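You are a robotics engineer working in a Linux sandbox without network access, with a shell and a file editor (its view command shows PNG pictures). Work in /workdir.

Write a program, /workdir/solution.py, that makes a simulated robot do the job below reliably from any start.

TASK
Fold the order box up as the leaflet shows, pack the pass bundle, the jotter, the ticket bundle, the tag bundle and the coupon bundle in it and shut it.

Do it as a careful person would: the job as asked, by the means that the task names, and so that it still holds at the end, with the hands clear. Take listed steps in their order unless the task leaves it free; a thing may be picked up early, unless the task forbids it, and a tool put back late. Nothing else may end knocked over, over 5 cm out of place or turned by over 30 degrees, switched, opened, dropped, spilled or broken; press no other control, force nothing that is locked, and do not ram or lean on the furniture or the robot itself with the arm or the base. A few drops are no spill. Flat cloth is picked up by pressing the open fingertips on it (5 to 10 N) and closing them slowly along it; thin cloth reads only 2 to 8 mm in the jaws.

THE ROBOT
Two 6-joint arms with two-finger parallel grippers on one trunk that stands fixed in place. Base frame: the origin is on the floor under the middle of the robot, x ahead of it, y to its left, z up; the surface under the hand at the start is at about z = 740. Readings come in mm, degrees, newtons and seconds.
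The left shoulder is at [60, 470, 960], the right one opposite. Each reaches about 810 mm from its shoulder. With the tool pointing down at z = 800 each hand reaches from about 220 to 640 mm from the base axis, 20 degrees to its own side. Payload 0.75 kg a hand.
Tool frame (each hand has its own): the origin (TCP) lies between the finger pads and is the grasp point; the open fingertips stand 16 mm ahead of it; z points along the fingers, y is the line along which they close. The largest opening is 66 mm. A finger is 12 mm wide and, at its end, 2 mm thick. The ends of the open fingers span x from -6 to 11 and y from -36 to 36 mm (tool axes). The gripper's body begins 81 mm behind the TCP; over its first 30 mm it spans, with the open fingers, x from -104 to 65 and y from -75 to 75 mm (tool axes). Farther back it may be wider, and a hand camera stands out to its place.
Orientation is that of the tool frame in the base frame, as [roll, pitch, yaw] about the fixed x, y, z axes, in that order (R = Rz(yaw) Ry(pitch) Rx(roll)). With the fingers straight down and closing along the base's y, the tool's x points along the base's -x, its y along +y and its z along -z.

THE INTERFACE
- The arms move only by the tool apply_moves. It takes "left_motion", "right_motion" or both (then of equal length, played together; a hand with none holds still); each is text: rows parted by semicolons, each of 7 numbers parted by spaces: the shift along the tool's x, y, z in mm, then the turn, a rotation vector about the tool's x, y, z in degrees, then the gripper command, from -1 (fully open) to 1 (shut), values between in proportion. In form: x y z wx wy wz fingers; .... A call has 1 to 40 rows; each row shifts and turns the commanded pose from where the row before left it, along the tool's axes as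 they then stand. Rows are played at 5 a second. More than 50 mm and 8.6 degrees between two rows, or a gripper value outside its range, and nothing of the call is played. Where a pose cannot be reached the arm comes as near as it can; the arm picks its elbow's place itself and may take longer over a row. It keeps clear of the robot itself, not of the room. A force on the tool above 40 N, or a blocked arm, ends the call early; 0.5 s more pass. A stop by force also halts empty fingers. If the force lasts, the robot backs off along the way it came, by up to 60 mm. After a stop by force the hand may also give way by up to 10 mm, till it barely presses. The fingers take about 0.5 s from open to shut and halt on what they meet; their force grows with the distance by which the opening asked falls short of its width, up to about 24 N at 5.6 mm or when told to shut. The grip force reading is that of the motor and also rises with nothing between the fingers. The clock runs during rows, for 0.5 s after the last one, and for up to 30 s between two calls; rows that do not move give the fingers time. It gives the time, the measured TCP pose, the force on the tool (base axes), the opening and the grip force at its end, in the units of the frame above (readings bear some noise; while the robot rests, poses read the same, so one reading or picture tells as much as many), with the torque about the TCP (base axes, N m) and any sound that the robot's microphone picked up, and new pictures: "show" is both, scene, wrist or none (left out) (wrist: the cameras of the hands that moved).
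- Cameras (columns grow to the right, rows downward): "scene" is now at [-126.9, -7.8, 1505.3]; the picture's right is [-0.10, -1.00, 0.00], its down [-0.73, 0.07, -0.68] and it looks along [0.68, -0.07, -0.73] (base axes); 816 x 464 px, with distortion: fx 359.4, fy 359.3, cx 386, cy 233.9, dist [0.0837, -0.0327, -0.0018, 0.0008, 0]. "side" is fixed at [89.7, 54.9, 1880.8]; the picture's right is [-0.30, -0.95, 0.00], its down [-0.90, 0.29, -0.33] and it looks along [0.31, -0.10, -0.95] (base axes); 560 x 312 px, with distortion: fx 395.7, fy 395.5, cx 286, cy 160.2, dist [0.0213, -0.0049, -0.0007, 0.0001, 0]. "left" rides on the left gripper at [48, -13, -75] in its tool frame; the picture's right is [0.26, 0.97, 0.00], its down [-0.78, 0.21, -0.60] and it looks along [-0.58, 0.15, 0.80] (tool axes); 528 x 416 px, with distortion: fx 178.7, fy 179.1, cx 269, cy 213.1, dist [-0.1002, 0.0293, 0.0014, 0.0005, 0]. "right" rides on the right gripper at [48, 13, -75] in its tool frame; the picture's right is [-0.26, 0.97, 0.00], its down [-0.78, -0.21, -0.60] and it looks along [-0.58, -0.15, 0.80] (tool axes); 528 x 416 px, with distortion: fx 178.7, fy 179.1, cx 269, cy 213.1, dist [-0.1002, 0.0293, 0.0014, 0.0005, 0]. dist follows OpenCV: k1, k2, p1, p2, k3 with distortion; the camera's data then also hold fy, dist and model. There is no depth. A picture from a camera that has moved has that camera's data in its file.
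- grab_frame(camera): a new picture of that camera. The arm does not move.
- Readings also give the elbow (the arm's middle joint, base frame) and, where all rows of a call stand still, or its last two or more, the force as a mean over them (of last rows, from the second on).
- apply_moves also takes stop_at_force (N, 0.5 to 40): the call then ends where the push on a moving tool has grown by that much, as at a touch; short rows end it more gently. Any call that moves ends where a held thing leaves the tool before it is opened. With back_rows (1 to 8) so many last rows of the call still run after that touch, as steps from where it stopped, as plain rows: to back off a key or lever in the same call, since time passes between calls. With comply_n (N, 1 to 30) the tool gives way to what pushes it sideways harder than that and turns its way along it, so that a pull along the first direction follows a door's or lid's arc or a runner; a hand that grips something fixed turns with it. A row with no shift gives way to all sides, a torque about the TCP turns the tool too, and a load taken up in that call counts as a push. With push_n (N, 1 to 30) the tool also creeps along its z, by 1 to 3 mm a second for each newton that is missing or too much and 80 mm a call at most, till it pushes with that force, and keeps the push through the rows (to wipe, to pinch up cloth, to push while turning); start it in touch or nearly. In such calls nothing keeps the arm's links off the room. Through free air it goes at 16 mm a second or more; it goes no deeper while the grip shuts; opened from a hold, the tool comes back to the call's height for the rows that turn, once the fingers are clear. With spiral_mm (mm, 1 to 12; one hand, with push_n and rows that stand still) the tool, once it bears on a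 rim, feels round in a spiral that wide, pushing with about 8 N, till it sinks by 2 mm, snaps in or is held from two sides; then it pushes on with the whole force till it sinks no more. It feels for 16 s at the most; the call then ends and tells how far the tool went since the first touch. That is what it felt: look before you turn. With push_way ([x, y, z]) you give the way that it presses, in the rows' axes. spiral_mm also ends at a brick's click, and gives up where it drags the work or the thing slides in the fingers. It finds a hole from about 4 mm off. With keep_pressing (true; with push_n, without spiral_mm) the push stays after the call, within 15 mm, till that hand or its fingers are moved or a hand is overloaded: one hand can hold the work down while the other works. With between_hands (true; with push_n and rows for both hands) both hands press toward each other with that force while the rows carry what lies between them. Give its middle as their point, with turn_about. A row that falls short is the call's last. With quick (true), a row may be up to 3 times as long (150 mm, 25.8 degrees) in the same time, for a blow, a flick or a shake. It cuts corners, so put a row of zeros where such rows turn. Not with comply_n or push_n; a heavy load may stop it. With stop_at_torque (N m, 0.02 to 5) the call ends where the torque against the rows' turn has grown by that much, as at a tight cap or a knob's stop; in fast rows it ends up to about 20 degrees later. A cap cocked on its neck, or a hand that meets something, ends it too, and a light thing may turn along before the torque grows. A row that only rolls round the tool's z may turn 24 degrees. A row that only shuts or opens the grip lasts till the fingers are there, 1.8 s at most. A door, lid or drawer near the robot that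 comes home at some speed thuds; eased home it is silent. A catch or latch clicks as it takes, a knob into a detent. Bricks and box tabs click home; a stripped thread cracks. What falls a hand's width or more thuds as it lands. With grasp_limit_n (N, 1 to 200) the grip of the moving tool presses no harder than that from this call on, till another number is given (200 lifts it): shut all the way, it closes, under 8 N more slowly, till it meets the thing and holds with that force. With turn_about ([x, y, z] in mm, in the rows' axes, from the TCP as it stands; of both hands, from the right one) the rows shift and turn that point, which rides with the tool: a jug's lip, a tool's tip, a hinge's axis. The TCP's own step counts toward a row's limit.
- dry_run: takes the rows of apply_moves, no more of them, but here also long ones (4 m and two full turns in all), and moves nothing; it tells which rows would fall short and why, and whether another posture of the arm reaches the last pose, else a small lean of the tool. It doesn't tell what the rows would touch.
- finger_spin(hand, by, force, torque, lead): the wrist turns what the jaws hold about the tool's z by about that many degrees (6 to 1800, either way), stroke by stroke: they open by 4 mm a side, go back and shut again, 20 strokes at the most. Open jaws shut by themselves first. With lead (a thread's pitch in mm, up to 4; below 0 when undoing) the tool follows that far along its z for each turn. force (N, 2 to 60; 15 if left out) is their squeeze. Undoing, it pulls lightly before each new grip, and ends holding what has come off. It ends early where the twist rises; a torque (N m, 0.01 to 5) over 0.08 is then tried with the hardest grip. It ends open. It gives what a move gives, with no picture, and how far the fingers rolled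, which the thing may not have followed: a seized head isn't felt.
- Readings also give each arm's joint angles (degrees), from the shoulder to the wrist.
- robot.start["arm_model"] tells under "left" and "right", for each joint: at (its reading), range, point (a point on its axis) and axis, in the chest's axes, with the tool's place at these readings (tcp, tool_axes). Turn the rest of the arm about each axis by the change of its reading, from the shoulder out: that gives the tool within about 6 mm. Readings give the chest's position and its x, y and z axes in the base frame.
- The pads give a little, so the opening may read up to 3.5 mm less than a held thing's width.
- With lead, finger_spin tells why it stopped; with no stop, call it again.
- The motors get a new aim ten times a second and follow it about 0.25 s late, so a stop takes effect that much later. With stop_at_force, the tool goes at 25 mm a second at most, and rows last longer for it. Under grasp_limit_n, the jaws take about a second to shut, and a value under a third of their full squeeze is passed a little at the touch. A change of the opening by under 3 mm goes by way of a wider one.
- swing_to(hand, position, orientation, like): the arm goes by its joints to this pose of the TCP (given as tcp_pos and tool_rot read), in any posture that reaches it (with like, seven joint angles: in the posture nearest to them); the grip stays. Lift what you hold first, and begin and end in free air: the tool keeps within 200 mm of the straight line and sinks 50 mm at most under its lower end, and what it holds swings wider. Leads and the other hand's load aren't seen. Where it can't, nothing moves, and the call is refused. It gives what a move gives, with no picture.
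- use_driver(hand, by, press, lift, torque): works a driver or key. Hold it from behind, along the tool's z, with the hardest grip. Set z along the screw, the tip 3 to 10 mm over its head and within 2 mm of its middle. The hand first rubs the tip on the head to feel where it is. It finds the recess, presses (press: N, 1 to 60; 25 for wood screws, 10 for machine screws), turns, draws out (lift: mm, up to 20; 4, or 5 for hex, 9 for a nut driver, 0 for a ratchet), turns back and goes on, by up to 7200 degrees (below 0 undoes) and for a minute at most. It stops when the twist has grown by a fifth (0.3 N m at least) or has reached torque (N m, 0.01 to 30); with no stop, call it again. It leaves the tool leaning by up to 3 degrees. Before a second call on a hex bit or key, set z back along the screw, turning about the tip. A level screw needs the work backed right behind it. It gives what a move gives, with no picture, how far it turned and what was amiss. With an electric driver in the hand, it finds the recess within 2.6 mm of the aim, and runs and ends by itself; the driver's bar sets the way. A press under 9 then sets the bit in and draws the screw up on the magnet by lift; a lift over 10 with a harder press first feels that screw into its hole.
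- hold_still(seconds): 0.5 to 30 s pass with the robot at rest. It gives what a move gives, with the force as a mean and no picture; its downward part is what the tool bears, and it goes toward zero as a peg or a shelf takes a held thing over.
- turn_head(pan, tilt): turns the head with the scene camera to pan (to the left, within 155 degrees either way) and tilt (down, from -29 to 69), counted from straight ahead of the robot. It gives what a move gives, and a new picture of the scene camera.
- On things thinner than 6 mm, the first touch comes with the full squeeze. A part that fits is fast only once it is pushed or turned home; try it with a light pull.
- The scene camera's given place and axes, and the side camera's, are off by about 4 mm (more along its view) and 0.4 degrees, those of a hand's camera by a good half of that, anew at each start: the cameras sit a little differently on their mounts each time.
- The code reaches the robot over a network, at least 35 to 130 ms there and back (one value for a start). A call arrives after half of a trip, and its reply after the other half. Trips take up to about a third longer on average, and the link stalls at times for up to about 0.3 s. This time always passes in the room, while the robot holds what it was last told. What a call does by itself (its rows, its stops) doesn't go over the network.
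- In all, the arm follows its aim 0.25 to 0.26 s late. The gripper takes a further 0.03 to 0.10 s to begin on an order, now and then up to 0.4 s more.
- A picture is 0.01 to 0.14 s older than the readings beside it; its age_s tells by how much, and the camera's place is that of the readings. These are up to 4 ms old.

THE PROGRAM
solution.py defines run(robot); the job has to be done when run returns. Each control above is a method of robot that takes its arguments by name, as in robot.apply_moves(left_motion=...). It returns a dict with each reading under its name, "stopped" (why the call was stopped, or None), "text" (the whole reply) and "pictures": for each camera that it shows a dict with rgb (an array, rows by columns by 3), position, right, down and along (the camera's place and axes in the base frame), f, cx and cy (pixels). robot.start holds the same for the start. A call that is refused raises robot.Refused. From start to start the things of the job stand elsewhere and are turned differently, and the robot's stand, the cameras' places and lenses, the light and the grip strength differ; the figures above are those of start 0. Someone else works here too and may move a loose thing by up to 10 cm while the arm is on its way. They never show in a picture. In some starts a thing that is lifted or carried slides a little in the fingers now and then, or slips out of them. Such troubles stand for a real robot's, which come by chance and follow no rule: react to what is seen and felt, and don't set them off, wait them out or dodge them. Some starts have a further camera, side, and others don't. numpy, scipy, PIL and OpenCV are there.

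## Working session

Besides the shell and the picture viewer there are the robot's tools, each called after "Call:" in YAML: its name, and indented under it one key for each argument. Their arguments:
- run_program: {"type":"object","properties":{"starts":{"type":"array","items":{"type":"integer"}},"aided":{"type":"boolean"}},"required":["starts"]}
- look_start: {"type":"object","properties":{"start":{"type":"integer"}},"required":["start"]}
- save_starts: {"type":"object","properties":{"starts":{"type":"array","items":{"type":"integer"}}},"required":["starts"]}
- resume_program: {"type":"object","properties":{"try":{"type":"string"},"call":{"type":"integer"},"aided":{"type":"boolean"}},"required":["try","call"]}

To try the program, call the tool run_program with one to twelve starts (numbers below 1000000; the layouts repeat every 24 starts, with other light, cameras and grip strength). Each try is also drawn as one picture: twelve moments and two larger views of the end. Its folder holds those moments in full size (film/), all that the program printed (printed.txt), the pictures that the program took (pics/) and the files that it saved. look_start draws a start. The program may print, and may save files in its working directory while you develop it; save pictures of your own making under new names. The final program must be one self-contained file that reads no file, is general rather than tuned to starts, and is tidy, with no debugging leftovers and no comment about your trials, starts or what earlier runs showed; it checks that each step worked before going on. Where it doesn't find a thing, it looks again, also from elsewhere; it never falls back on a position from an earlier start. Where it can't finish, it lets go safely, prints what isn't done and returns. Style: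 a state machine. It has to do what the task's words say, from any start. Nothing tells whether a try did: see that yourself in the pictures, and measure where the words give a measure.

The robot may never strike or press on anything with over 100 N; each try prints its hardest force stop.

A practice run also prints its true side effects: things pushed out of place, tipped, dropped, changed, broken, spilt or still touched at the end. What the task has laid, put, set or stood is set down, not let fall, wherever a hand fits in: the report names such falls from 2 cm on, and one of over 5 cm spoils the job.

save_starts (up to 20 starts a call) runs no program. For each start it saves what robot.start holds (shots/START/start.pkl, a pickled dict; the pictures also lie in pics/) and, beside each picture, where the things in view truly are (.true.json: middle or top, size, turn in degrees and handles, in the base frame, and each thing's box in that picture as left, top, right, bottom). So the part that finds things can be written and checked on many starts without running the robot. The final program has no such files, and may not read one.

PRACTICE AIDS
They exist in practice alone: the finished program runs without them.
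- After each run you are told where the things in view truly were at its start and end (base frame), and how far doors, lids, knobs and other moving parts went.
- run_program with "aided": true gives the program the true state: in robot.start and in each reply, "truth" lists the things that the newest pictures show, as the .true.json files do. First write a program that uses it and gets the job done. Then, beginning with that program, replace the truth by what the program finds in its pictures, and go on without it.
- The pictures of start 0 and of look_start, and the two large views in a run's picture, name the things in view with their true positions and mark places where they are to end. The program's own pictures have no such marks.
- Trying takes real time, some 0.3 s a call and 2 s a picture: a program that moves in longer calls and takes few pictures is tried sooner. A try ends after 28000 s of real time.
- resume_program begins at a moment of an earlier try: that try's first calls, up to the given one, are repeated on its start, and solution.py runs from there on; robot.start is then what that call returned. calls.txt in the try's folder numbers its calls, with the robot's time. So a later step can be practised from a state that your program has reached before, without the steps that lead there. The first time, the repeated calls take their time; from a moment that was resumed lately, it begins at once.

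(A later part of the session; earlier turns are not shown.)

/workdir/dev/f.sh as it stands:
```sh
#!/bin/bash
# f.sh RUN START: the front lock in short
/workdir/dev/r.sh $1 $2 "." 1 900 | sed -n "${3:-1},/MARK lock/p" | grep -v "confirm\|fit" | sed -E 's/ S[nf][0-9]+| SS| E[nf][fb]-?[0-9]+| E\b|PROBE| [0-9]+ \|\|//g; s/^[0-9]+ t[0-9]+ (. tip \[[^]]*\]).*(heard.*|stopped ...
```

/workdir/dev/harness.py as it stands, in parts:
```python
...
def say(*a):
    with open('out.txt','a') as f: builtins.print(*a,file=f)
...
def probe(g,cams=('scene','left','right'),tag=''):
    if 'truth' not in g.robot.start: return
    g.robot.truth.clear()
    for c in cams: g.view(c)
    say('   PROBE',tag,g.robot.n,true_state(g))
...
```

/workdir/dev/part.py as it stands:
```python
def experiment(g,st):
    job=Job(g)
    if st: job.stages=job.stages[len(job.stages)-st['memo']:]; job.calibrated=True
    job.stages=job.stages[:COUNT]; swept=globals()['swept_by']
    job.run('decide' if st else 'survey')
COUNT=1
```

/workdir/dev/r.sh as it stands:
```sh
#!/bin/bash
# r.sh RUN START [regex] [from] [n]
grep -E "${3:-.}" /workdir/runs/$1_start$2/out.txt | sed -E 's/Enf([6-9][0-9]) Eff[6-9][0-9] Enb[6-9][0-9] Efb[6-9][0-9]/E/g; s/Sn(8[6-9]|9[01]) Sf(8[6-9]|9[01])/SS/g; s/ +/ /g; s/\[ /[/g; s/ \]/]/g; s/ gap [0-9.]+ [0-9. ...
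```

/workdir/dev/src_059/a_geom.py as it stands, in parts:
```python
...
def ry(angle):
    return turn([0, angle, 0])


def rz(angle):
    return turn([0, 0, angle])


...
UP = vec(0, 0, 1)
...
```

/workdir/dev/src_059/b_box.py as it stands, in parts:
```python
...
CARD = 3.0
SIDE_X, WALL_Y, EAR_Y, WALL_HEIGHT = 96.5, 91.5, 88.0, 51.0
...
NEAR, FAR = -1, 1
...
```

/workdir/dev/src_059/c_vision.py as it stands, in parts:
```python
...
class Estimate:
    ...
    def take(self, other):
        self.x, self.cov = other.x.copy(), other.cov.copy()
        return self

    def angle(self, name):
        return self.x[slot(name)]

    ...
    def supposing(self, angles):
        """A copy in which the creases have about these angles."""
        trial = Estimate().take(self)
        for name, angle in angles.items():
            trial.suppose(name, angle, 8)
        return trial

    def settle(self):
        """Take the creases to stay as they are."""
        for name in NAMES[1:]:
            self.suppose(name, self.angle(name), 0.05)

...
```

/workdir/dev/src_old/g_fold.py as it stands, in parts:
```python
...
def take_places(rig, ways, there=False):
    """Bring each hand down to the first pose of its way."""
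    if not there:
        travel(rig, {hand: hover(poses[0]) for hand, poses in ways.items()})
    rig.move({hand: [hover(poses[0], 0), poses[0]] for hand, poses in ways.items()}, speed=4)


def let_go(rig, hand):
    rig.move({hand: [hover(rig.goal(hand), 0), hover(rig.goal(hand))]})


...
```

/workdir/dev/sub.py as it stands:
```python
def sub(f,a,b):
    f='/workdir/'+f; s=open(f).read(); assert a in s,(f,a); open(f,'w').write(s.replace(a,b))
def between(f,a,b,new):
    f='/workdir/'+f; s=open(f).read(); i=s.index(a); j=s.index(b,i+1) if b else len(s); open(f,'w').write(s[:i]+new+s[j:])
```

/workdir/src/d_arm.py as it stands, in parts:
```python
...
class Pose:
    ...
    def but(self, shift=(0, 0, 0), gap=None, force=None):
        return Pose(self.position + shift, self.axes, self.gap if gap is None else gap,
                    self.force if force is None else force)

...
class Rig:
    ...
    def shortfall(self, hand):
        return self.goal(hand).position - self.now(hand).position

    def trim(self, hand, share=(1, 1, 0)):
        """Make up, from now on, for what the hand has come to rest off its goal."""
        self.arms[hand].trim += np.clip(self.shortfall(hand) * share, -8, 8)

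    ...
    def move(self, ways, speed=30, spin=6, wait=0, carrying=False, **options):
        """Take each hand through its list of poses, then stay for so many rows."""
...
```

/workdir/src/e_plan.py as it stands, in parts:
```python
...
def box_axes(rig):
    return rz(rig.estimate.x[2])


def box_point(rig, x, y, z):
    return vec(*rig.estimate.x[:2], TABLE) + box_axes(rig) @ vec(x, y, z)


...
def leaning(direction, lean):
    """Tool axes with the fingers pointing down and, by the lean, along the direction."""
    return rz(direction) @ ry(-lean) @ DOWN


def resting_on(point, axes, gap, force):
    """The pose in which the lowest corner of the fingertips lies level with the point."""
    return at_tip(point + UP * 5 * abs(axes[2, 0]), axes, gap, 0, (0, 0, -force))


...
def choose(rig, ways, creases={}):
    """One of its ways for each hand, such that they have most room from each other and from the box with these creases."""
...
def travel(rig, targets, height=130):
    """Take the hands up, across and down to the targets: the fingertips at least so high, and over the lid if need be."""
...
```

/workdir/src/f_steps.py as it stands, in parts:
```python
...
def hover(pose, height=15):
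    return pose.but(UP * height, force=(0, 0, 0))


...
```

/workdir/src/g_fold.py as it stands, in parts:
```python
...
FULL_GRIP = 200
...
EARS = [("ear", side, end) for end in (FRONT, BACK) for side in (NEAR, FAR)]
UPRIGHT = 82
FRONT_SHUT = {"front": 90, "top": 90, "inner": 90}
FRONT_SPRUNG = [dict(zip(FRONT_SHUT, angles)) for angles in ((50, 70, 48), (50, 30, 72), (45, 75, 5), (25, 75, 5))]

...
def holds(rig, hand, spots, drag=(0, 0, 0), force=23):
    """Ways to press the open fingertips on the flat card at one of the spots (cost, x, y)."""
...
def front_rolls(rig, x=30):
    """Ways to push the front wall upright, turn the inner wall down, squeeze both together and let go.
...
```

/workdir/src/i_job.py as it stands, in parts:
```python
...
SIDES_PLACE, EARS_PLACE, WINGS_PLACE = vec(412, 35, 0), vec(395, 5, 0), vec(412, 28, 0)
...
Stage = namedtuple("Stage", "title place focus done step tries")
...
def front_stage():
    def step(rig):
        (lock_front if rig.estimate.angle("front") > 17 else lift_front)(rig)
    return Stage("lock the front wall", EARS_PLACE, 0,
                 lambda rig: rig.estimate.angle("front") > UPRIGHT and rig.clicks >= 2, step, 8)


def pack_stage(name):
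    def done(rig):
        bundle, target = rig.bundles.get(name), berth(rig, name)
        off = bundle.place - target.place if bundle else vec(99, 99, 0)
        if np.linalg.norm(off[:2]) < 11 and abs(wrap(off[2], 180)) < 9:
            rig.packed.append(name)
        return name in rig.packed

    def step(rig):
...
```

Call:
resume_program:
  try: "061_start24"
  call: 260
  aided: true

```text
start 24: the program ran to its end; ended at 1082 s after 566 calls; force stops 0; side effects: none; picture: runs/063_start24/film.png
truly, at the start (base frame, mm): order box middle [429.0, -9.0, 741.0], turned -164.0 degrees; pass bundle middle [344.0, 384.0, 748.0], turned 69.0 degrees; order box inside top [430.0, -11.0, 743.0], turned -164.0 degrees; jotter middle [547.0, 389.0, 748.0], turned 61.0 degrees; ticket bundle middle [256.0, -279.0, 748.0], turned 95.0 degrees; tag bundle middle [353.0, -396.0, 748.0], turned -115.0 degrees; coupon bundle middle [571.0, -435.0, 748.0], turned -55.0 degrees; order box right back ear middle [344.0, -155.0, 741.0], turned to 0.0 degrees (shut 90.0, open 0.0); order box right lid wing middle [386.0, -264.0, 741.0], turned to 0.0 degrees (shut 90.0, open 0.0); order box back wall middle [462.0, -122.0, 741.0], turned to -0.0 degrees (shut 90.0, open 0.0); order box wall top middle [389.0, 131.0, 741.0], turned to -0.0 degrees (shut 90.0, open 0.0); order box lid middle [493.0, -230.0, 741.0], turned to 0.0 degrees (shut 90.0, open 0.0); order box front wall middle [397.0, 103.0, 741.0], turned to -0.0 degrees (shut 90.0, open 0.0); order box right front ear middle [279.0, 70.0, 741.0], turned to -0.0 degrees (shut 90.0, open 0.0); order box inner wall middle [381.0, 158.0, 741.0], turned to -0.0 degrees (shut 90.0, open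 0.0); order box right side middle [312.0, -43.0, 741.0], turned to 0.0 degrees (shut 90.0, open 0.0)
truly, at the end (base frame, mm): order box middle [390.0, -3.0, 742.0], turned 177.0 degrees; pass bundle middle [344.0, 384.0, 748.0], turned 69.0 degrees; order box inside top [390.0, -5.0, 743.0], turned 177.0 degrees; jotter middle [547.0, 389.0, 748.0], turned 61.0 degrees; ticket bundle middle [322.0, -492.0, 748.0], turned -5.0 degrees; tag bundle middle [439.0, -452.0, 748.0], turned -178.0 degrees; coupon bundle middle [571.0, -435.0, 748.0], turned -55.0 degrees; order box lid flap middle [374.0, -340.0, 742.0], turned to 0.3 degrees (shut 90.0, open 0.0); order box lid middle [379.0, -232.0, 741.0], turned to 0.0 degrees (shut 90.0, open 0.0); order box right lid wing middle [267.0, -230.0, 742.0], turned to 0.3 degrees (shut 90.0, open 0.0); order box left lid wing middle [491.0, -241.0, 742.0], turned to 0.3 degrees (shut 90.0, open 0.0); order box wall top middle [396.0, 121.0, 784.0], turned to 33.5 degrees (shut 90.0, open 0.0); order box inner wall middle [395.0, 98.0, 797.0], turned to 74.7 degrees (shut 90.0, open 0.0); order box front wall middle [395.0, 105.0, 761.0], turned to 50.5 degrees (shut 90.0, open 0.0); order box right front ear middle [328.0, 89.0, 766.0], turned to 88.5 degrees (shut 90.0, open 0.0); order box back wall middle [384.0, -120.0, 741.0], turned to -0.0 degrees (shut 90.0, open 0.0)
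truly, parts that move: order box right back ear turns from 90 (shut) to 0 (open) degrees: 0 at the start, -67 to 137.9 on the way, 78.1 at the end; order box right lid wing turns from 90 (shut) to 0 (open) degrees: 0 at the start, 0 to 0.5 on the way, 0.3 at the end; order box back wall turns from 90 (shut) to 0 (open) degrees: -0 at the start, -0.3 to 0.9 on the way, -0 at the end; order box wall top turns from 90 (shut) to 0 (open) degrees: -0 at the start, -0 to 59.9 on the way, 33.5 at the end; order box lid turns from 90 (shut) to 0 (open) degrees: 0 at the start, -0.3 to 0.1 on the way, 0 at the end; order box front wall turns from 90 (shut) to 0 (open) degrees: -0 at the start, -0.2 to 90.6 on the way, 50.5 at the end; order box right front ear turns from 90 (shut) to 0 (open) degrees: -0 at the start, -65 to 147.5 on the way, 88.5 at the end; order box inner wall turns from 90 (shut) to 0 (open) degrees: -0 at the start, -0.1 to 125.8 on the way, 74.7 at the end
Not done: lock the front wall | last trouble: None
```

```bash
cd /workdir && dev/f.sh 063 24
```

```text
 choose [13.3 17.3 34.6];  lifted (395 3 2) F52 T5 I44; choose [16. 15.3 22.3];  risen (395 2 1) F90 T7 I74;l tip [31.6 76.5 26.7] stopped in row 10 (left hand): the held thing left the tool; t;  rolled (395 3 1) F90 T13 I126; squeezed 10.1 19.3 [0.4 1.7 -6.4] 0;  squeezed (396 1 2) F90 T51 I124;  drawn (396 1 2) F91 T57 I122;  eased (395 8 2) F90 T50 I119; squeezed 8.5 15.2 [3.3 2.3 -0.9] 0;  squeezed (394 -1 2) F90 T59 I121;  drawn (394 0 2) F90 T60 I120;  eased (394 4 2) F90 T56 I120; squeezed 8.2 27.5 [4.1 0.9 4.2] 0;  squeezed (393 1 2) F90 T58 I121;  drawn (393 1 2) F90 T60 I120;  eased (393 4 2) F90 T54 I119; squeezed 8.1 30.5 [5. 0.9 4.] 0;  squeezed (391 1 2) F90 T58 I121;  drawn (391 1 2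) F90 T60 I120;  eased (392 5 2) F90 T53 I120; squeezed 8.1 31.2 [4.5 2.5 3.8] 0;  squeezed (390 0 1) F90 T58 I121;  drawn (391 1 1) F90 T60 I120;  eased (392 4 1) F90 T56 I120; squeezed 8.3 20.8 [4.8 2.8 3.6] 0;  squeezed (390 -1 1) F90 T59 I121;  drawn (390 0 1) F90 T59 I120;  eased (390 1 1) F90 T57 I119; squeezed 8.1 30.7 [3.8 1.2 3.8] 0;  squeezed (391 1 2) F90 T58 I121;  drawn (392 2 1) F90 T60 I120;  eased (392 6 1) F90 T54 I119; squeezed 8.1 30.3 [4.6 2.5 4.1] 0;  squeezed (390 0 1) F90 T58 I121;  drawn (390 1 1) F90 T60 I120;  eased (391 4 1) F90 T55 I118; squeezed 8.2 29.2 [4.7 2.4 4.2] 0;  squeezed (389 0 1) F90 T58 I121;  drawn (389 1 1) F90 T60 I120;  eased (390 3 1) F90 T55 I118; squeezed 8.3 23.3 [5.7 3.2 4.] 0;  squeezed (389 -1 1) F90 T59 I121;  drawn (389 0 1) F90 T59 I120;  eased (389 1 1) F90 T57 I119; clicks 0; choose [16. 15.2 21.7];  risen (394 -1 0) F90 T33 I75;l tip [30.1 77.1 22.5] stopped in row 10 (left hand): the held thing left the tool; t;  rolled (394 -1 0) F87 T42 I100; squeezed 8.1 23.6 [3.8 5.7 -5.6] 0;  squeezed (394 -6 0) F90 T58 I121;  drawn (394 -6 0) F90 T59 I120;  eased (394 0 1) F90 T54 I122; squeezed 8.2 25.6 [5.4 4.7 -3.2] 0;  squeezed (393 -5 0) F90 T58 I121;  drawn (393 -5 0) F90 T60 I120;  eased (392 1 0) F90 T52 I122; squeezed 8.3 20.0 [2.8 0.2 0.2] 0;  squeezed (394 0 0 tilt1) F90 T59 I121;  drawn (393 0 0) F90 T59 I120;  eased (394 2 0) F91 T56 I123; squeezed 8.3 23.7 [4.6 2.1 0.6] 0;  squeezed (391 -2 0 tilt1) F90 T59 I121;  drawn (392 -1 0) F90 T59 I120;  eased (393 2 0) F90 T53 I122; squeezed 8.2 24.5 [5.2 2.9 -0.3] 0;  squeezed (391 -3 0 tilt1) F90 T58 I121;  drawn (392 -2 0) F90 T60 I120;  eased (392 2 0) F90 T52 I122; squeezed 8.3 20.5 [5.3 2.6 0.4] 0;  squeezed (391 -3 0 tilt1) F90 T59 I121;  drawn (391 -3 0) F90 T59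 I120;  eased (393 5 0) F90 T50 I117; squeezed 8.3 23.8 [4.2 3.3 0.4] 0;  squeezed (391 -4 0 tilt1) F90 T58 I121;  drawn (390 -3 0) F90 T59 I120;  eased (391 0 0) F90 T55 I119; squeezed 8.3 22.1 [6.4 3.3 0.8] 0;  squeezed (389 -4 0) F90 T58 I121;  drawn (390 -2 0) F90 T59 I120;  eased (390 1 0) F90 T55 I120; squeezed 8.2 26.1 [5.3 1.6 1.] 0;  squeezed (389 -2 0 tilt1) F90 T58 I121;  drawn (390 -1 0) F90 T60 I120;  eased (391 5 0) F90 T51 I122; squeezed 8.2 30.2 [5.7 1.6 1.2] 0;  squeezed (389 -2 0 tilt1) F90 T58 I121;  drawn (389 -1 0) F90 T60 I120;  eased (391 4 0) F90 T55 I120; clicks 0; choose [16. 14.8 21.1];  risen (394 -4 -1) F90 T33 I75;  rolled (395 -5 -1) F87 T42 I100; squeezed 8.1 22.2 [0.2 1.3 -0.7] 0;  squeezed (395 -5 -1) F90 T58 I121;  drawn (395 -5 -1) F90 T59 I120;  eased (395 -5 -1) F90 T55 I121; squeezed 8.1 30.2 [1.9 2.8 3.3] 0;  squeezed (396 -6 -2) F90 T58 I121;  drawn (396 -6 -2) F90 T60 I120;  eased (396 -6 -2) F90 T55 I120; squeezed 8.2 30.4 [3.6 3.5 5.3] 0;  squeezed (396 -7 -2) F90 T58 I121;  drawn (396 -7 -2) F90 T60 I120;  eased (396 -7 -2) F90 T56 I120; squeezed 8.3 24.4 [4. 4.1 5.1] 0;  squeezed (397 -7 -2) F90 T58 I121;  drawn (397 -7 -2) F90 T60 I120;  eased (397 -7 -2) F90 T55 I120; squeezed 8.5 20.0 [2.6 4.4 4.5] 0;  squeezed (397 -8 -2) F90 T59 I121;  drawn (397 -8 -2) F90 T59 I120;  eased (397 -8 -2) F90 T58 I119; squeezed 8.2 30.9 [4.4 5.2 4.6] 0;  squeezed (398 -8 -3) F90 T58 I121;  drawn (398 -8 -3) F90 T60 I120;  eased (398 -8 -3) F90 T55 I120; squeezed 8.2 31.4 [3.7 5.4 4.4] 0;  squeezed (398 -9 -3) F90 T58 I121;  drawn (398 -9 -3) F90 T60 I120;  eased (398 -9 -3) F90 T57 I120; squeezed 8.2 31.0 [4.9 5.6 5.] 0;  squeezed (398 -9 -3) F90 T58 I121;  drawn (398 -9 -3) F90 T60 I120;  eased (398 -9 -3) F90 T55 I121; squeezed 8.3 23.9 [4.5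 5.8 4.9] 0;  squeezed (398 -9 -3) F90 T58 I121;  drawn (398 -9 -3) F90 T60 I120;  eased (398 -9 -3) F90 T56 I120; squeezed 8.5 22.6 [3.3 5.9 4.6] 0;  squeezed (398 -9 -3) F90 T58 I121;  drawn (398 -9 -3) F90 T59 I120;  eased (398 -9 -3) F90 T58 I119; clicks 0; choose [16. 14.2 20.6];  risen (397 -7 -2) F90 T34 I75;  rolled (398 -7 -3) F88 T43 I103; squeezed 8.1 27.1 [-0.5 1.3 0.6] 0;  squeezed (398 -8 -3) F90 T58 I121;  drawn (398 -8 -3) F90 T60 I120;  eased (398 -8 -3) F90 T55 I121; squeezed 8.1 30.8 [1.2 2.6 3.5] 0;  squeezed (399 -9 -3) F90 T58 I121;  drawn (399 -9 -3) F90 T60 I120;  eased (399 -9 -3) F90 T56 I120; squeezed 8.3 22.4 [2.8 2.9 5.2] 0;  squeezed (399 -9 -3) F90 T58 I121;  drawn (399 -9 -3) F90 T59 I120;  eased (399 -9 -3) F90 T58 I119; squeezed 8.3 26.2 [3. 3.5 5.6] 0;  squeezed (399 -10 -3) F90 T58 I121;  drawn (399 -10 -3) F90 T60 I120;  eased (399 -10 -3) F90 T55 I120; squeezed 8.3 25.5 [2.1 3.8 5.3] 0;  squeezed (399 -10 -4) F90 T58 I121;  drawn (399 -10 -4) F90 T60 I120;  eased (399 -10 -4) F90 T55 I120; squeezed 8.3 22.7 [3.8 4.6 5.3] 0;  squeezed (400 -11 -4) F90 T58 I121;  drawn (400 -11 -4) F90 T59 I120;  eased (400 -11 -4) F90 T59 I120; squeezed 8.3 25.0 [4. 4.7 5.4] 0;  squeezed (400 -11 -4) F90 T58 I121;  drawn (400 -11 -4) F90 T59 I120;  eased (400 -11 -4) F90 T56 I120; squeezed 8.2 30.4 [2.4 4.9 5.3] 0;  squeezed (400 -11 -4) F90 T58 I121;  drawn (400 -11 -4) F90 T60 I120;  eased (400 -11 -4) F90 T56 I121; squeezed 8.5 22.9 [2.4 5.6 4.8] 0;  squeezed (401 -12 -4) F90 T58 I121;  drawn (401 -12 -4) F90 T59 I120;  eased (401 -12 -4) F90 T58 I119; squeezed 8.2 31.0 [3.6 5.5 5.5] 0;  squeezed (401 -12 -4) F90 T58 I121;  drawn (401 -12 -4) F90 T59 I120;  eased (401 -12 -4) F90 T59 I119; clicks 0; choose [13.9 17.3 9.6];  risen (399 -9 -3) F90 T34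 I75;  rolled (399 -9 -3) F87 T43 I100; squeezed 8.1 30.0 [-2.3 0.3 1.3] 0;  squeezed (399 -10 -4) F90 T58 I121;  drawn (399 -10 -4) F90 T60 I120;  eased (399 -10 -4) F90 T54 I121; squeezed 8.1 30.8 [0.9 1.2 4.2] 0;  squeezed (400 -11 -4) F90 T58 I121;  drawn (400 -11 -4) F90 T60 I120;  eased (400 -11 -4) F90 T55 I120; squeezed 8.3 21.0 [2.6 1.9 6.3] 0;  squeezed (400 -11 -4) F90 T58 I121;  drawn (400 -11 -4) F90 T59 I120;  eased (400 -11 -4) F90 T58 I119; squeezed 8.2 25.2 [2.7 2.4 6.4] 0;  squeezed (401 -12 -4) F90 T58 I121;  drawn (401 -12 -4) F90 T59 I120;  eased (401 -12 -4) F90 T56 I121; squeezed 8.3 21.2 [2.4 2.6 6.1] 0;  squeezed (401 -12 -4) F90 T58 I121;  drawn (401 -12 -4) F90 T59 I120;  eased (401 -12 -4) F90 T58 I120; squeezed 8.2 28.0 [2.8 3. 6.3] 0;  squeezed (401 -12 -4) F90 T58 I121;  drawn (401 -12 -4) F90 T59 I120;  eased (401 -12 -4) F90 T56 I120; squeezed 8.3 25.2 [3.6 3.2 6.4] 0;  squeezed (401 -12 -5) F90 T58 I121;  drawn (401 -12 -5) F90 T60 I120;  eased (401 -13 -5) F90 T55 I120; squeezed 8.3 21.1 [3.6 3.7 6.1] 0;  squeezed (402 -13 -5) F90 T58 I121;  drawn (402 -13 -5) F90 T59 I120;  eased (402 -13 -5) F90 T58 I119; squeezed 8.3 21.4 [3.1 3.9 6.3] 0;  squeezed (402 -13 -5) F90 T58 I121;  drawn (402 -13 -5) F90 T59 I120;  eased (402 -13 -5) F90 T58 I120; squeezed 8.2 30.5 [4.3 4.1 6.3] 0;  squeezed (402 -13 -5) F90 T58 I121;  drawn (402 -13 -5) F90 T59 I120;  eased (402 -13 -5) F90 T55 I121; clicks 0; choose [5.9 20. 62.1]; choose [16. 17.3 9.2];  risen (391 -1 -2) F90 T33 I75;  rolled (391 -2 -2) F88 T43 I100; squeezed 8.1 30.3 [-0. 2.4 2.1] 0;  squeezed (392 -2 -2) F90 T58 I121;  drawn (392 -2 -2) F90 T60 I120;  eased (392 -2 -2) F90 T54 I121; squeezed 8.3 21.7 [2. 3.7 4.] 0;  squeezed (392 -4 -3) F90 T58 I121;  drawn (392 -4 -3) F90 T59 I120;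  eased (392 -4 -3) F90 T58 I119; squeezed 8.2 29.9 [2.5 4.2 5.3] 0;  squeezed (393 -4 -3) F90 T58 I121;  drawn (392 -4 -3) F90 T59 I120;  eased (393 -4 -3) F90 T56 I120; squeezed 8.3 19.8 [2.8 4.7 5.2] 0;  squeezed (393 -5 -3) F90 T58 I121;  drawn (393 -5 -3) F90 T59 I120;  eased (393 -5 -3) F90 T59 I120; squeezed 8.3 22.0 [3.2 5.4 5.4] 0;  squeezed (393 -5 -3) F90 T58 I121;  drawn (393 -5 -3) F90 T59 I120;  eased (393 -5 -3) F90 T58 I120; squeezed 8.2 30.8 [2.9 5.8 5.5] 0;  squeezed (393 -5 -3) F90 T58 I121;  drawn (393 -5 -3) F90 T60 I120;  eased (393 -5 -3) F90 T55 I120; squeezed 8.2 29.2 [2.9 6. 5.4] 0;  squeezed (394 -6 -3) F90 T58 I121;  drawn (394 -6 -3) F90 T59 I120;  eased (393 -6 -3) F90 T56 I121; squeezed 8.2 30.3 [4.5 6.2 5.3] 0;  squeezed (394 -6 -4) F90 T58 I121;  drawn (394 -6 -4) F90 T60 I120;  eased (394 -6 -4) F90 T56 I121; squeezed 8.3 22.6 [4.6 6.3 5.4] 0;  squeezed (394 -6 -4) F90 T58 I121;  drawn (394 -6 -4) F90 T59 I120;  eased (394 -6 -4) F90 T59 I120; squeezed 8.2 29.4 [4.7 6.3 5.4] 0;  squeezed (394 -6 -4) F90 T58 I121;  drawn (394 -6 -4) F90 T59 I120;  eased (394 -6 -4) F90 T56 I121; clicks 0; choose [16. 17.3 8.5];  risen (394 -7 -4) F90 T34 I75;  rolled (395 -7 -4) F88 T43 I101; squeezed 8.1 23.1 [-1.7 1.5 2.6] 0;  squeezed (395 -7 -4) F90 T58 I121;  drawn (395 -7 -4) F90 T59 I120;  eased (395 -8 -4) F90 T55 I120; squeezed 8.2 29.7 [0.9 2.7 4.7] 0;  squeezed (395 -8 -5) F90 T58 I121;  drawn (395 -8 -5) F90 T60 I120;  eased (395 -8 -5) F90 T56 I120; squeezed 8.3 23.0 [0.5 2.9 5.3] 0;  squeezed (396 -9 -5) F90 T58 I121;  drawn (396 -9 -5) F90 T59 I120;  eased (396 -9 -5) F90 T59 I120; squeezed 8.2 30.4 [0.6 3. 5.3] 0;  squeezed (396 -9 -5) F90 T58 I121;  drawn (396 -9 -5) F90 T59 I120;  eased (396 -9 -5) F90 T56 I120; squeezed 8.2 31.2 [0.9 3.4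 5.3] 0;  squeezed (396 -9 -5) F90 T58 I121;  drawn (396 -9 -5) F90 T60 I120;  eased (396 -9 -5) F90 T56 I120; squeezed 8.3 21.2 [2. 3.4 5.5] 0;  squeezed (396 -9 -5) F90 T58 I121;  drawn (396 -9 -5) F90 T59 I120;  eased (396 -9 -5) F90 T58 I119; squeezed 8.5 15.6 [0.7 3.9 5.1] 0;  squeezed (396 -10 -5) F90 T59 I121;  drawn (396 -10 -5) F90 T59 I120;  eased (396 -10 -5) F90 T59 I119; squeezed 8.2 30.2 [1.9 4.4 5.4] 0;  squeezed (397 -10 -5) F90 T58 I121;  drawn (397 -10 -5) F90 T59 I120;  eased (397 -10 -5) F90 T55 I120; squeezed 8.2 27.9 [1.7 4.5 5.4] 0;  squeezed (397 -10 -6) F90 T58 I121;  drawn (397 -10 -6) F90 T60 I120;  eased (397 -10 -6) F90 T55 I120; squeezed 8.2 30.2 [1.4 4.6 5.3] 0;  squeezed (397 -10 -6) F90 T58 I121;  drawn (397 -10 -6) F90 T59 I120;  eased (397 -10 -6) F90 T56 I120; clicks 0; choose [3.9 20. 64.7];GIVE UP;
```

```bash
cd /workdir && sed -n '/^def front_rolls/,$p' dev/src_056/g_fold.py | sed -n '14,70p'
```

```text
    return [(abs(pitch - 15) / 3, way(flip, pitch)) for flip in (1, -1) for pitch in (0, 10, 20)]


def top_presses(rig, x=-70):
    """Ways to stand the shut fingertips on top of the front wall."""
    point = box_point(rig, x, WALL_Y - 5, WALL_HEIGHT + CARD + 1)
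    return [(abs(lean - 20) / 4 + abs(swivel) / 10,
             [resting_on(point, box_axes(rig) @ ry(-pitch) @ leaning(90, lean) @ rz(swivel), 0, 8)])
            for lean in (10, 20, 30) for pitch in (0, 10, 20) for swivel in (0, 20, -20)]


def lock_front(rig):
    """Raise the front wall over the ears, turn the inner wall down behind them and press its tabs home."""
    ways = choose(rig, {"left": front_rolls(rig), "right": holds(rig, "right", [(0, 10, -45), (2, 0, -55)])})
    start, *roll, near, squeeze, ease_off, draw, release = ways["left"]
    press = choose(rig, {"left": [(0, [draw, hover(release, 60)])], "right": top_presses(rig)})["right"][0]
    take_places(rig, ways)
    rig.clicks = 0
    caught = {name: 90 for name in (("side", NEAR), ("side", FAR), *EARS[:2])}
    rig.outcomes = [{**FRONT_SHUT, **caught}, *FRONT_SPRUNG]
    rig.move({"left": roll[:5]}, speed=7)
    probe(rig, ("right", "scene"), "risen")
    rig.move({"left": roll[5:]}, speed=5)
    probe(rig, ("right", "scene"), "rolled")
    rig.move({"left": [near, squeeze]}, speed=3, wait=3)
    probe(rig, ("right",), "squeezed")
    rig.move({"left": [ease_off]}, wait=2)
    let_go(rig, "right")
    press = press.but(-rig.shortfall("left") * (1, 1, 0))
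    travel(rig, {"right": hover(press)}, 100)
    rig.trim("right")
    rig.move({"right": [hover(press, 0), press]}, speed=4)
    probe(rig, ("right", "left"), "touched")
    for force in (15, 22, 29):
        rig.move({"left": [draw], "right": [press.but(force=(0, 0, -force))]}, speed=3, wait=2)
        say("  seat", force, rig.clicks)
        probe(rig, ("right",), "seat")
    rig.move({"left": [release], "right": [press]}, wait=2)
    rig.move({"left": [hover(release, 60)], "right": [hover(press, 0), hover(press, 30)]}, speed=10)
```

```bash
cd /workdir && cat > dev/u.py <<'E'
exec(open('/workdir/dev/sub.py').read())
between('src/g_fold.py','def lock_front',None,'''def press_top(rig, holding, release, x=-70):
    """While the left hand holds the doubled front wall lightly, press on its top with the right."""
    point = box_point(rig, x, WALL_Y - 5, WALL_HEIGHT + CARD + 1) - rig.shortfall("left") * (1, 1, 0)
    presses = [(abs(lean - 20) / 4 + abs(swivel) / 10,
                [resting_on(point, box_axes(rig) @ ry(-pitch) @ leaning(90, lean) @ rz(swivel), 0, 8)])
               for lean, pitch, swivel in product((10, 20, 30), (0, 10, 20), (0, 20, -20))]
    press = choose(rig, {"left": [(0, [holding, hover(release, 60)])], "right": presses}, FRONT_SHUT)["right"][0]
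    let_go(rig, "right")
    travel(rig, {"right": hover(press)}, 100)
    rig.trim("right")
    rig.move({"right": [hover(press, 0), press]}, speed=4)
    for force in (15, 22, 29):
        rig.move({"right": [press.but(force=(0, 0, -force))]}, speed=3, wait=2)
        probe(rig, ("right",), "seat")
    rig.move({"right": [press]})


def lock_front(rig):
    """Raise the front wall over the ears, turn the inner wall down behind them and squeeze till its tabs click home."""
    ways = choose(rig, {"left": front_rolls(rig), "right": holds(rig, "right", [(0, 10, -45), (2, 0, -55)])}, FRONT_SHUT)
    _, *roll, high_open, high, low_open, low, release = ways["left"]
    take_places(rig, ways)
    if rig.estimate.angle("front") < UPRIGHT:
        rig.clicks = 0
    caught = {name: 90 for name in (("side", NEAR), ("side", FAR), *EARS[:2])}
    rig.outcomes = [{**FRONT_SHUT, **caught}, *FRONT_SPRUNG]
    rig.move({"left": roll[:5]}, speed=7)
    probe(rig, ("right",), "risen")
    rig.move({"left": roll[5:]}, speed=5)
    probe(rig, ("right",), "rolled")
    draws = 0
    for opened, squeeze in [(high_open, high)] + [(low_open, low)] * 9:
        rig.move({"left": [opened, squeeze]}, speed=3, wait=5, grasp_limit_n=FULL_GRIP)
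        gap = rig.reply["left_finger_gap"]
        say("  squeezed", gap, rig.reply["left_grip_force"], rig.shortfall("left") @ box_axes(rig), rig.clicks)
        if gap < 11:
            draws += 1
            draw = squeeze.but(-4 * UP, force=squeeze.force - 6 * UP)
            rig.move({"left": [draw]}, wait=2, grasp_limit_n=7)
            if draws == 2 and rig.clicks < 2:
                press_top(rig, draw, release)
            rig.move({"left": [draw.but(gap=13)]}, wait=2, grasp_limit_n=FULL_GRIP)
            probe(rig, ("right",), "eased")
        if rig.clicks >= 2 or draws == 2 or gap > 33:
            break
    say("  clicks", rig.clicks)
    rig.move({"left": [release]}, wait=2)
    let_go(rig, "right")
    rig.move({"left": [hover(release, 60)]}, speed=10)


''')
sub('src/g_fold.py','FRONT_SHUT = {"front": 90, "top": 90, "inner": 90}','FRONT_SHUT = {"front": 90, "top": 84, "inner": 96}')
sub('src/g_fold.py','((50, 70, 48), (50, 30, 72), (45, 75, 5), (25, 75, 5))','((50, 66, 48), (50, 33, 72), (45, 70, 5), (25, 60, 5))')
sub('src/i_job.py','''    return Stage("lock the front wall", EARS_PLACE, 0,
                 lambda rig: rig.estimate.angle("front") > UPRIGHT and rig.clicks >= 2, step, 8)''','''
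    def done(rig):
        locked = rig.estimate.angle("front") > UPRIGHT and rig.clicks >= 2
        if locked:
            rig.estimate.take(rig.estimate.supposing(FRONT_SHUT)).settle()
        return locked
    return Stage("lock the front wall", EARS_PLACE, 0, done, step, 8)''')
E
python3 dev/u.py; sed -i 's/| tr .\\n. .;.; echo/| tr "\\n" ";" | cut -c1-${4:-1500}; echo/' dev/f.sh; cat dev/f.sh | tail -1 | tail -c 100; python3 dev/b.py part.py 61:24 "crease the front wall's top"
```

```text
\[[^]]*\]).*(heard.*|stopped.{55}).*/\1 \2/' | cut -c1-120 | tr "\n" ";" | cut -c1-${4:-1500}; echo
resume 061_start24 260
```

Call:
resume_program:
  try: "061_start24"
  call: 260
  aided: true

```text
start 24: the program ran to its end; ended at 639 s after 116 calls; force stops 0; side effects: none; picture: runs/064_start24/film.png
truly, at the start (base frame, mm): order box middle [429.0, -9.0, 741.0], turned -164.0 degrees; pass bundle middle [344.0, 384.0, 748.0], turned 69.0 degrees; order box inside top [430.0, -11.0, 743.0], turned -164.0 degrees; jotter middle [547.0, 389.0, 748.0], turned 61.0 degrees; ticket bundle middle [256.0, -279.0, 748.0], turned 95.0 degrees; tag bundle middle [353.0, -396.0, 748.0], turned -115.0 degrees; coupon bundle middle [571.0, -435.0, 748.0], turned -55.0 degrees; order box right back ear middle [344.0, -155.0, 741.0], turned to 0.0 degrees (shut 90.0, open 0.0); order box right lid wing middle [386.0, -264.0, 741.0], turned to 0.0 degrees (shut 90.0, open 0.0); order box back wall middle [462.0, -122.0, 741.0], turned to -0.0 degrees (shut 90.0, open 0.0); order box wall top middle [389.0, 131.0, 741.0], turned to -0.0 degrees (shut 90.0, open 0.0); order box lid middle [493.0, -230.0, 741.0], turned to 0.0 degrees (shut 90.0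, open 0.0); order box front wall middle [397.0, 103.0, 741.0], turned to -0.0 degrees (shut 90.0, open 0.0); order box right front ear middle [279.0, 70.0, 741.0], turned to -0.0 degrees (shut 90.0, open 0.0); order box inner wall middle [381.0, 158.0, 741.0], turned to -0.0 degrees (shut 90.0, open 0.0); order box right side middle [312.0, -43.0, 741.0], turned to 0.0 degrees (shut 90.0, open 0.0)
truly, at the end (base frame, mm): order box middle [397.0, 2.0, 742.0], turned 178.0 degrees; pass bundle middle [344.0, 384.0, 748.0], turned 69.0 degrees; order box inside top [397.0, 1.0, 743.0], turned 178.0 degrees; jotter middle [547.0, 389.0, 748.0], turned 61.0 degrees; ticket bundle middle [322.0, -492.0, 748.0], turned -5.0 degrees; tag bundle middle [439.0, -452.0, 748.0], turned -178.0 degrees; coupon bundle middle [571.0, -435.0, 748.0], turned -55.0 degrees; order box lid flap middle [384.0, -334.0, 742.0], turned to 0.5 degrees (shut 90.0, open 0.0); order box right lid wing middle [276.0, -226.0, 742.0], turned to 0.6 degrees (shut 90.0, open 0.0); order box lid middle [388.0, -227.0, 741.0], turned to 0.0 degrees (shut 90.0, open 0.0); order box left lid wing middle [500.0, -234.0, 742.0], turned to 0.6 degrees (shut 90.0, open 0.0); order box wall top middle [400.0, 91.0, 793.0], turned to 77.9 degrees (shut 90.0, open 0.0); order box right front ear middle [332.0, 93.0, 768.0], turned to 89.6 degrees (shut 90.0, open 0.0); order box front wall middle [400.0, 94.0, 767.0], turned to 89.6 degrees (shut 90.0, open 0.0); order box right back ear middle [324.0, -89.0, 768.0], turned to 78.9 degrees (shut 90.0, open 0.0); order box inner wall middle [400.0, 87.0, 769.0], turned to 101.1 degrees (shut 90.0, open 0.0)
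truly, parts that move: order box right back ear turns from 90 (shut) to 0 (open) degrees: 0 at the start, 0 to 80 on the way, 78.9 at the end; order box right lid wing turns from 90 (shut) to 0 (open) degrees: 0 at the start, 0 to 0.6 on the way, 0.6 at the end; order box back wall turns from 90 (shut) to 0 (open) degrees: -0 at the start, -0 to 2 on the way, -0 at the end; order box wall top turns from 90 (shut) to 0 (open) degrees: -0 at the start, -0 to 79.5 on the way, 77.9 at the end; order box lid turns from 90 (shut) to 0 (open) degrees: 0 at the start, -0.1 to 0 on the way, 0 at the end; order box front wall turns from 90 (shut) to 0 (open) degrees: -0 at the start, -0.1 to 90.6 on the way, 89.6 at the end; order box right front ear turns from 90 (shut) to 0 (open) degrees: -0 at the start, -0 to 90.9 on the way, 89.6 at the end; order box inner wall turns from 90 (shut) to 0 (open) degrees: -0 at the start, -0 to 125.6 on the way, 101.1 at the end
```

```bash
cd /workdir && dev/f.sh 064 24 | cut -c1-1500
```

```text
 choose [13.3 17.3 34.6];  lifted (394 2 2) F52 T5 I44; choose [15.8 15.3 22.2];  risen (395 2 1) F90 T7 I74;  rolled (395 2 1) F90 T13 I126; squeezed 10.0 20.8 [-0.7 0.7 -5.2] 0;  eased (395 2 1) F90 T50 I122; squeezed 8.1 30.8 [3.1 0.6 2.2] 0; choose [11.9 18. 26.9];  seat (401 5 1) F90 T62 I117;  seat (401 4 1) F90 T64 I115;  seat (400 4 1) F90 T64 I116;  eased (400 6 2) F90 T57 I119; clicks 0; choose [15.8 14.1 20.6];  risen (400 -1 -2) F90 T36 I75;  rolled (400 -1 -2) F87 T45 I98; squeezed 8.1 28.9 [-1.9 1.1 0.1] 0;  eased (401 -2 -3) F90 T56 I119; squeezed 8.2 25.4 [1.8 2. 3.] 0; choose [11.9 18. 27.];320 t558 r tip [-32.1 74.1 93.2] err [38.9 -10.9 21.2] 10.3 F [-2.4 -20.6 16.1] gap 0.0 21.8 ['the left forearm leant on;r tip [-29.8 74.1 69.2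] stopped in row 6 (left hand): the arm was blocked; the command; TROUBLE 321 work stopped in row 6 (left hand): the arm was blocked; the commanded pose is now the measured one;322 t561 l tip [46.6 106.6 4.4] err [-1.1 0.3 -0.4] 0.2 F [4.4 -2.8 2.5] gap 18.2 4.5 ['hardest press of base, trunk or ;323 t564 l tip [62.2 108.8 94.7] err [-2.7 -0.5 -3.7] 0.6 F [5.3 -4.1 -2.2] gap 16.6 2.2 ['hardest press of base, trunk ;324 t566 r tip [-28.5 77.6 74.2] err [1.2 3.2 4.9] 1.1 F [3.1 8.7 -1.3] gap 10.0 0.1 ['hardest press of base, trunk or a;325 t567 r tip [-36.6 63.7 119.3] err [1.3 2.9 13.4] 1.7 F [3.9 8.6 -1.8] gap 10.0 0.2 ['hardest press of base, trunk or;326 t569 l tip [63.5 110.8 129.9] err [0. 0.5 -0.1] 0.5 F [-1. 0.3 -3.9] gap 16.6
```

```bash
cd /workdir && ls && ls dev && wc -l src/* && cat dev/b.py && cat dev/full.py && cat dev/harness.py
```

```text
dev
pics
runs
shots
solution.py
src
start0
b.py
base.py
bt.py
e1.py
e10.py
e11.py
e12.py
e13.py
e14.py
e15.py
e16.py
e17.py
e18.py
e19.py
e2.py
e20.py
e21.py
e22.py
e23.py
e24.py
e3.py
e4.py
e5.py
e6.py
e7.py
e8.py
e9.py
f.sh
fake.py
fit1.py
fit2.pkl
fit2.py
fit3.py
fit4.py
fit5.py
fit6.py
fit7.py
full.py
g.sh
harness.py
kin.py
l.py
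m.py
mosaic.py
o.sh
off.py
old_e_steps.py
p1.py
part.py
ps.py
q.sh
r.sh
s.sh
src_055
src_056
src_059
src_old
sub.py
t1.py
t10.py
t11.py
t12.py
t13.py
t14.py
t15.py
t16.py
t17.py
t18.py
t19.py
t2.py
t20.py
t21.py
t3.py
t4.py
t5.py
t6.py
t7.py
t8.py
t9.py
u.py
v.py
w.py
  104 src/a_geom.py
  100 src/b_box.py
  288 src/c_vision.py
   81 src/c_wbundles.py
  199 src/d_arm.py
  158 src/e_plan.py
  180 src/f_steps.py
  299 src/g_fold.py
  262 src/g_pack.py
  119 src/h_lid.py
  160 src/i_job.py
 1950 total
#!/usr/bin/env python3
"b.py EXP.py [run markname]"
import sys,glob,os,base64; sys.path.insert(0,'/workdir/dev')
from v import *
res=None
if len(sys.argv)>2:
    d=rundir(sys.argv[2]); ms=[]
    with open(d+'/marks.pkl','rb') as f:
        while True:
            try: ms.append(pickle.load(f))
            except EOFError: break
    m=[m for m in ms if m['name']==sys.argv[3] or str(m['n'])==sys.argv[3]][-1]; res=base64.b64encode(pickle.dumps(m)).decode(); print('resume',os.path.basename(d),m['n'])
src=''.join(open(f).read() for f in sorted(glob.glob('/workdir/src/[a-y]_*.py')))+'RESUME=%r\n'%(res,)+open('/workdir/dev/harness.py').read()+open('/workdir/dev/'+sys.argv[1]).read()
compile(src,'solution.py','exec')
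open('/workdir/solution.py','w').write(src)
def experiment(g,st):
    job=Job(g)
    if st: job.stages=job.stages[len(job.stages)-st['memo']-EXTRA:]; job.calibrated=True
    job.run('decide' if st else 'survey')
EXTRA=0
import builtins, pickle, base64, traceback
np.set_printoptions(precision=1,suppress=True,linewidth=200)
def say(*a):
    with open('out.txt','a') as f: builtins.print(*a,file=f)
VERBOSE=False
SHORT={'front':'F','top':'T','inner':'I','back':'B','lid':'L','flap':'P',('side',-1):'Sn',('side',1):'Sf',('wing',-1):'Wn',('wing',1):'Wf',('ear',-1,1):'Enf',('ear',1,1):'Eff',('ear',-1,-1):'Enb',('ear',1,-1):'Efb'}
TSHORT={'front wall':'F','wall top':'T','inner wall':'I','back wall':'B','lid':'L','lid flap':'P','right side':'Sn','left side':'Sf','right lid wing':'Wn','left lid wing':'Wf','right front ear':'Enf','left front ear':'Eff','right back ear':'Enb','left back ear':'Efb'}
def describe(E): return '(%.0f %.0f %.1f) '%tuple(E.x[:3])+' '.join('%s%.0f'%(k,E.angle(n)) for n,k in SHORT.items() if abs(E.angle(n))>1.5)
def true_state(g,only=None):
    th=g.robot.truth; b=th.get('order box')
    if not th: return ''
    if b and 'order box lid' in th and 'order box back wall' not in th:
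        l=th['order box lid']; c=(np.array(l['centre'])-b['centre'])@rz(b['yaw']+180); Bs=np.arange(-5,100,0.5)
        miss=np.hypot(-91.5-51.1*np.cos(Bs*RAD)-86.5*np.cos((Bs+l['now'])*RAD)-c[1],0.5+51.1*np.sin(Bs*RAD)+86.5*np.sin((Bs+l['now'])*RAD)-c[2])
        th=dict(th); th['order box back wall']={'now':Bs[miss.argmin()]}
    return '|| '+(('(%.0f %.0f %.0f%s) '%(*b['centre'][:2],wrap(b['yaw']+180),' tilt%d'%b['tilt'] if b['tilt'] else '')) if b else '')+' '.join('%s%.0f'%(k,th['order box '+n]['now']) for n,k in TSHORT.items() if 'order box '+n in th and abs(th['order box '+n]['now'])>1.5)
class Logged:
    def __init__(s,robot): s.r=robot; s.start=robot.start; s.Refused=robot.Refused; s.n=0; s.rig=None; s.last=robot.start; s.truth={}
    def __getattr__(s,name):
        fn=getattr(s.r,name)
        def call(**kw):
            r=fn(**kw); s.n+=1
            if 'left_tcp_pos' in r: s.last=r
            d={k:v for k,v in {**s.last,**r}.items() if k!='pictures'}; d['n']=s.n; d['cams']={}; d['call']=name
            for c,p in (r.get('pictures') or {}).items():
                cv2.imwrite('c%03d_%s.png'%(s.n,c),p['rgb'][...,::-1]); d['cams'][c]={k:v for k,v in p.items() if k!='rgb'}
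            g=s.rig; d['x']=g.estimate.x.copy(); d['outcomes']=g.outcomes
            if d['cams']: d['cov']=g.estimate.cov.astype(np.float32)
            d['goal']={h:a.goal and vars(a.goal) for h,a in g.arms.items()}; d['cmd']={h:a.command for h,a in g.arms.items()}
            with open('log.pkl','ab') as f: pickle.dump(d,f)
            extra=[l[:200] for l in r['text'].split('\n') if not l.startswith(('stops so far','t:','left_','right_','chest','head','left joints','right joints','stopped'))]
            if name!='grab_frame' and (VERBOSE or r['stopped'] or extra):
              for h in HANDS:
                if h+'_motion' in kw or kw.get('hand')==h:
                    p,R,_=g.estimate.arm(h,joint_angles(h,*read_pose(r,h))); go=g.arms[h].goal; B=rz(g.estimate.x[2]); o=vec(*g.estimate.x[:2],TABLE)
                    if go: say(s.n,'t%.0f'%r['t'],h[0],'tip',(p+R@tip_offset(0,0)-o)@B,'err',(p-go.position)@B,'%.1f'%np.linalg.norm(rotvec(R@go.axes.T)),'F',np.array(r[h+'_wrist_force'])@B,'gap',r[h+'_finger_gap'],r[h+'_grip_force'],(r['stopped'] or '')[:70],extra or '')
            if r.get('pictures') and 'truth' in r:
                t=r['truth']; th={x['name']:x for x in (t['things'] if isinstance(t,dict) else t)}; s.truth.update(th); b=th.get('order box')
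            return r
        return call
def mark(g,name,memo=None):
    st=dict(n=g.robot.n,name=name,x=g.estimate.x,cov=g.estimate.cov,memo=memo,packed=list(g.packed),focus=g.focus,bundles={n:vars(b) for n,b in g.bundles.items()},reply={k:v for k,v in g.reply.items() if k!='pictures'},arms={h:dict(goal=a.goal and vars(a.goal),command=a.command,strain=a.strain,drag=a.drag) for h,a in g.arms.items()})
    with open('marks.pkl','ab') as f: pickle.dump(st,f)
    say('== MARK',name,'call',g.robot.n,'t',g.reply['t'],describe(g.estimate),true_state(g))
def restore(g):
    st=pickle.loads(base64.b64decode(RESUME)); g.robot.n=st['n']; g.estimate.x=st['x']; g.estimate.cov=st['cov']; g.reply=g.robot.last=st['reply']
    for h,a in st['arms'].items():
        vars(g.arms[h]).update(a); g.arms[h].goal=a['goal'] and Pose(**a['goal'])
    for n,b in st.get('bundles',{}).items(): g.bundles[n]=Bundle(n,b['place'],b['floor'])
    g.packed=st.get('packed',[]); g.focus=st.get('focus',0)
    for a in g.arms.values(): a.adrift=False
    return st
def run(robot):
    L=Logged(robot); g=Rig(L); L.rig=g
    st=restore(g) if RESUME else None
    try: experiment(g,st)
    except Exception: say(traceback.format_exc()[-900:])
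def clearance(pl,pr):
    S=[]
    for p in (pl,pr):
        l=np.vstack([hand_spheres(p.gap),(50,0,-80,26)]); S.append(np.c_[p.position+l[:,:3]@p.axes.T,l[:,3]])
    return (np.linalg.norm(S[0][:,None,:3]-S[1][None,:,:3],axis=2)-S[0][:,3:]-S[1][:,3]).min()
def probe(g,cams=('scene','left','right'),tag=''):
    if 'truth' not in g.robot.start: return
    g.robot.truth.clear()
    for c in cams: g.view(c)
    say('   PROBE',tag,g.robot.n,true_state(g))
def errs(g,name,place):
    t=g.robot.truth.get(name)
    if not t: return ''
    return 'off %s %.0f z%.0f tilt %s'%((place[:2]-t['centre'][:2])@rz(t['yaw'])[:2,:2],wrap(place[2]-t['yaw']),t['centre'][2]-748,t['tilt'])
```

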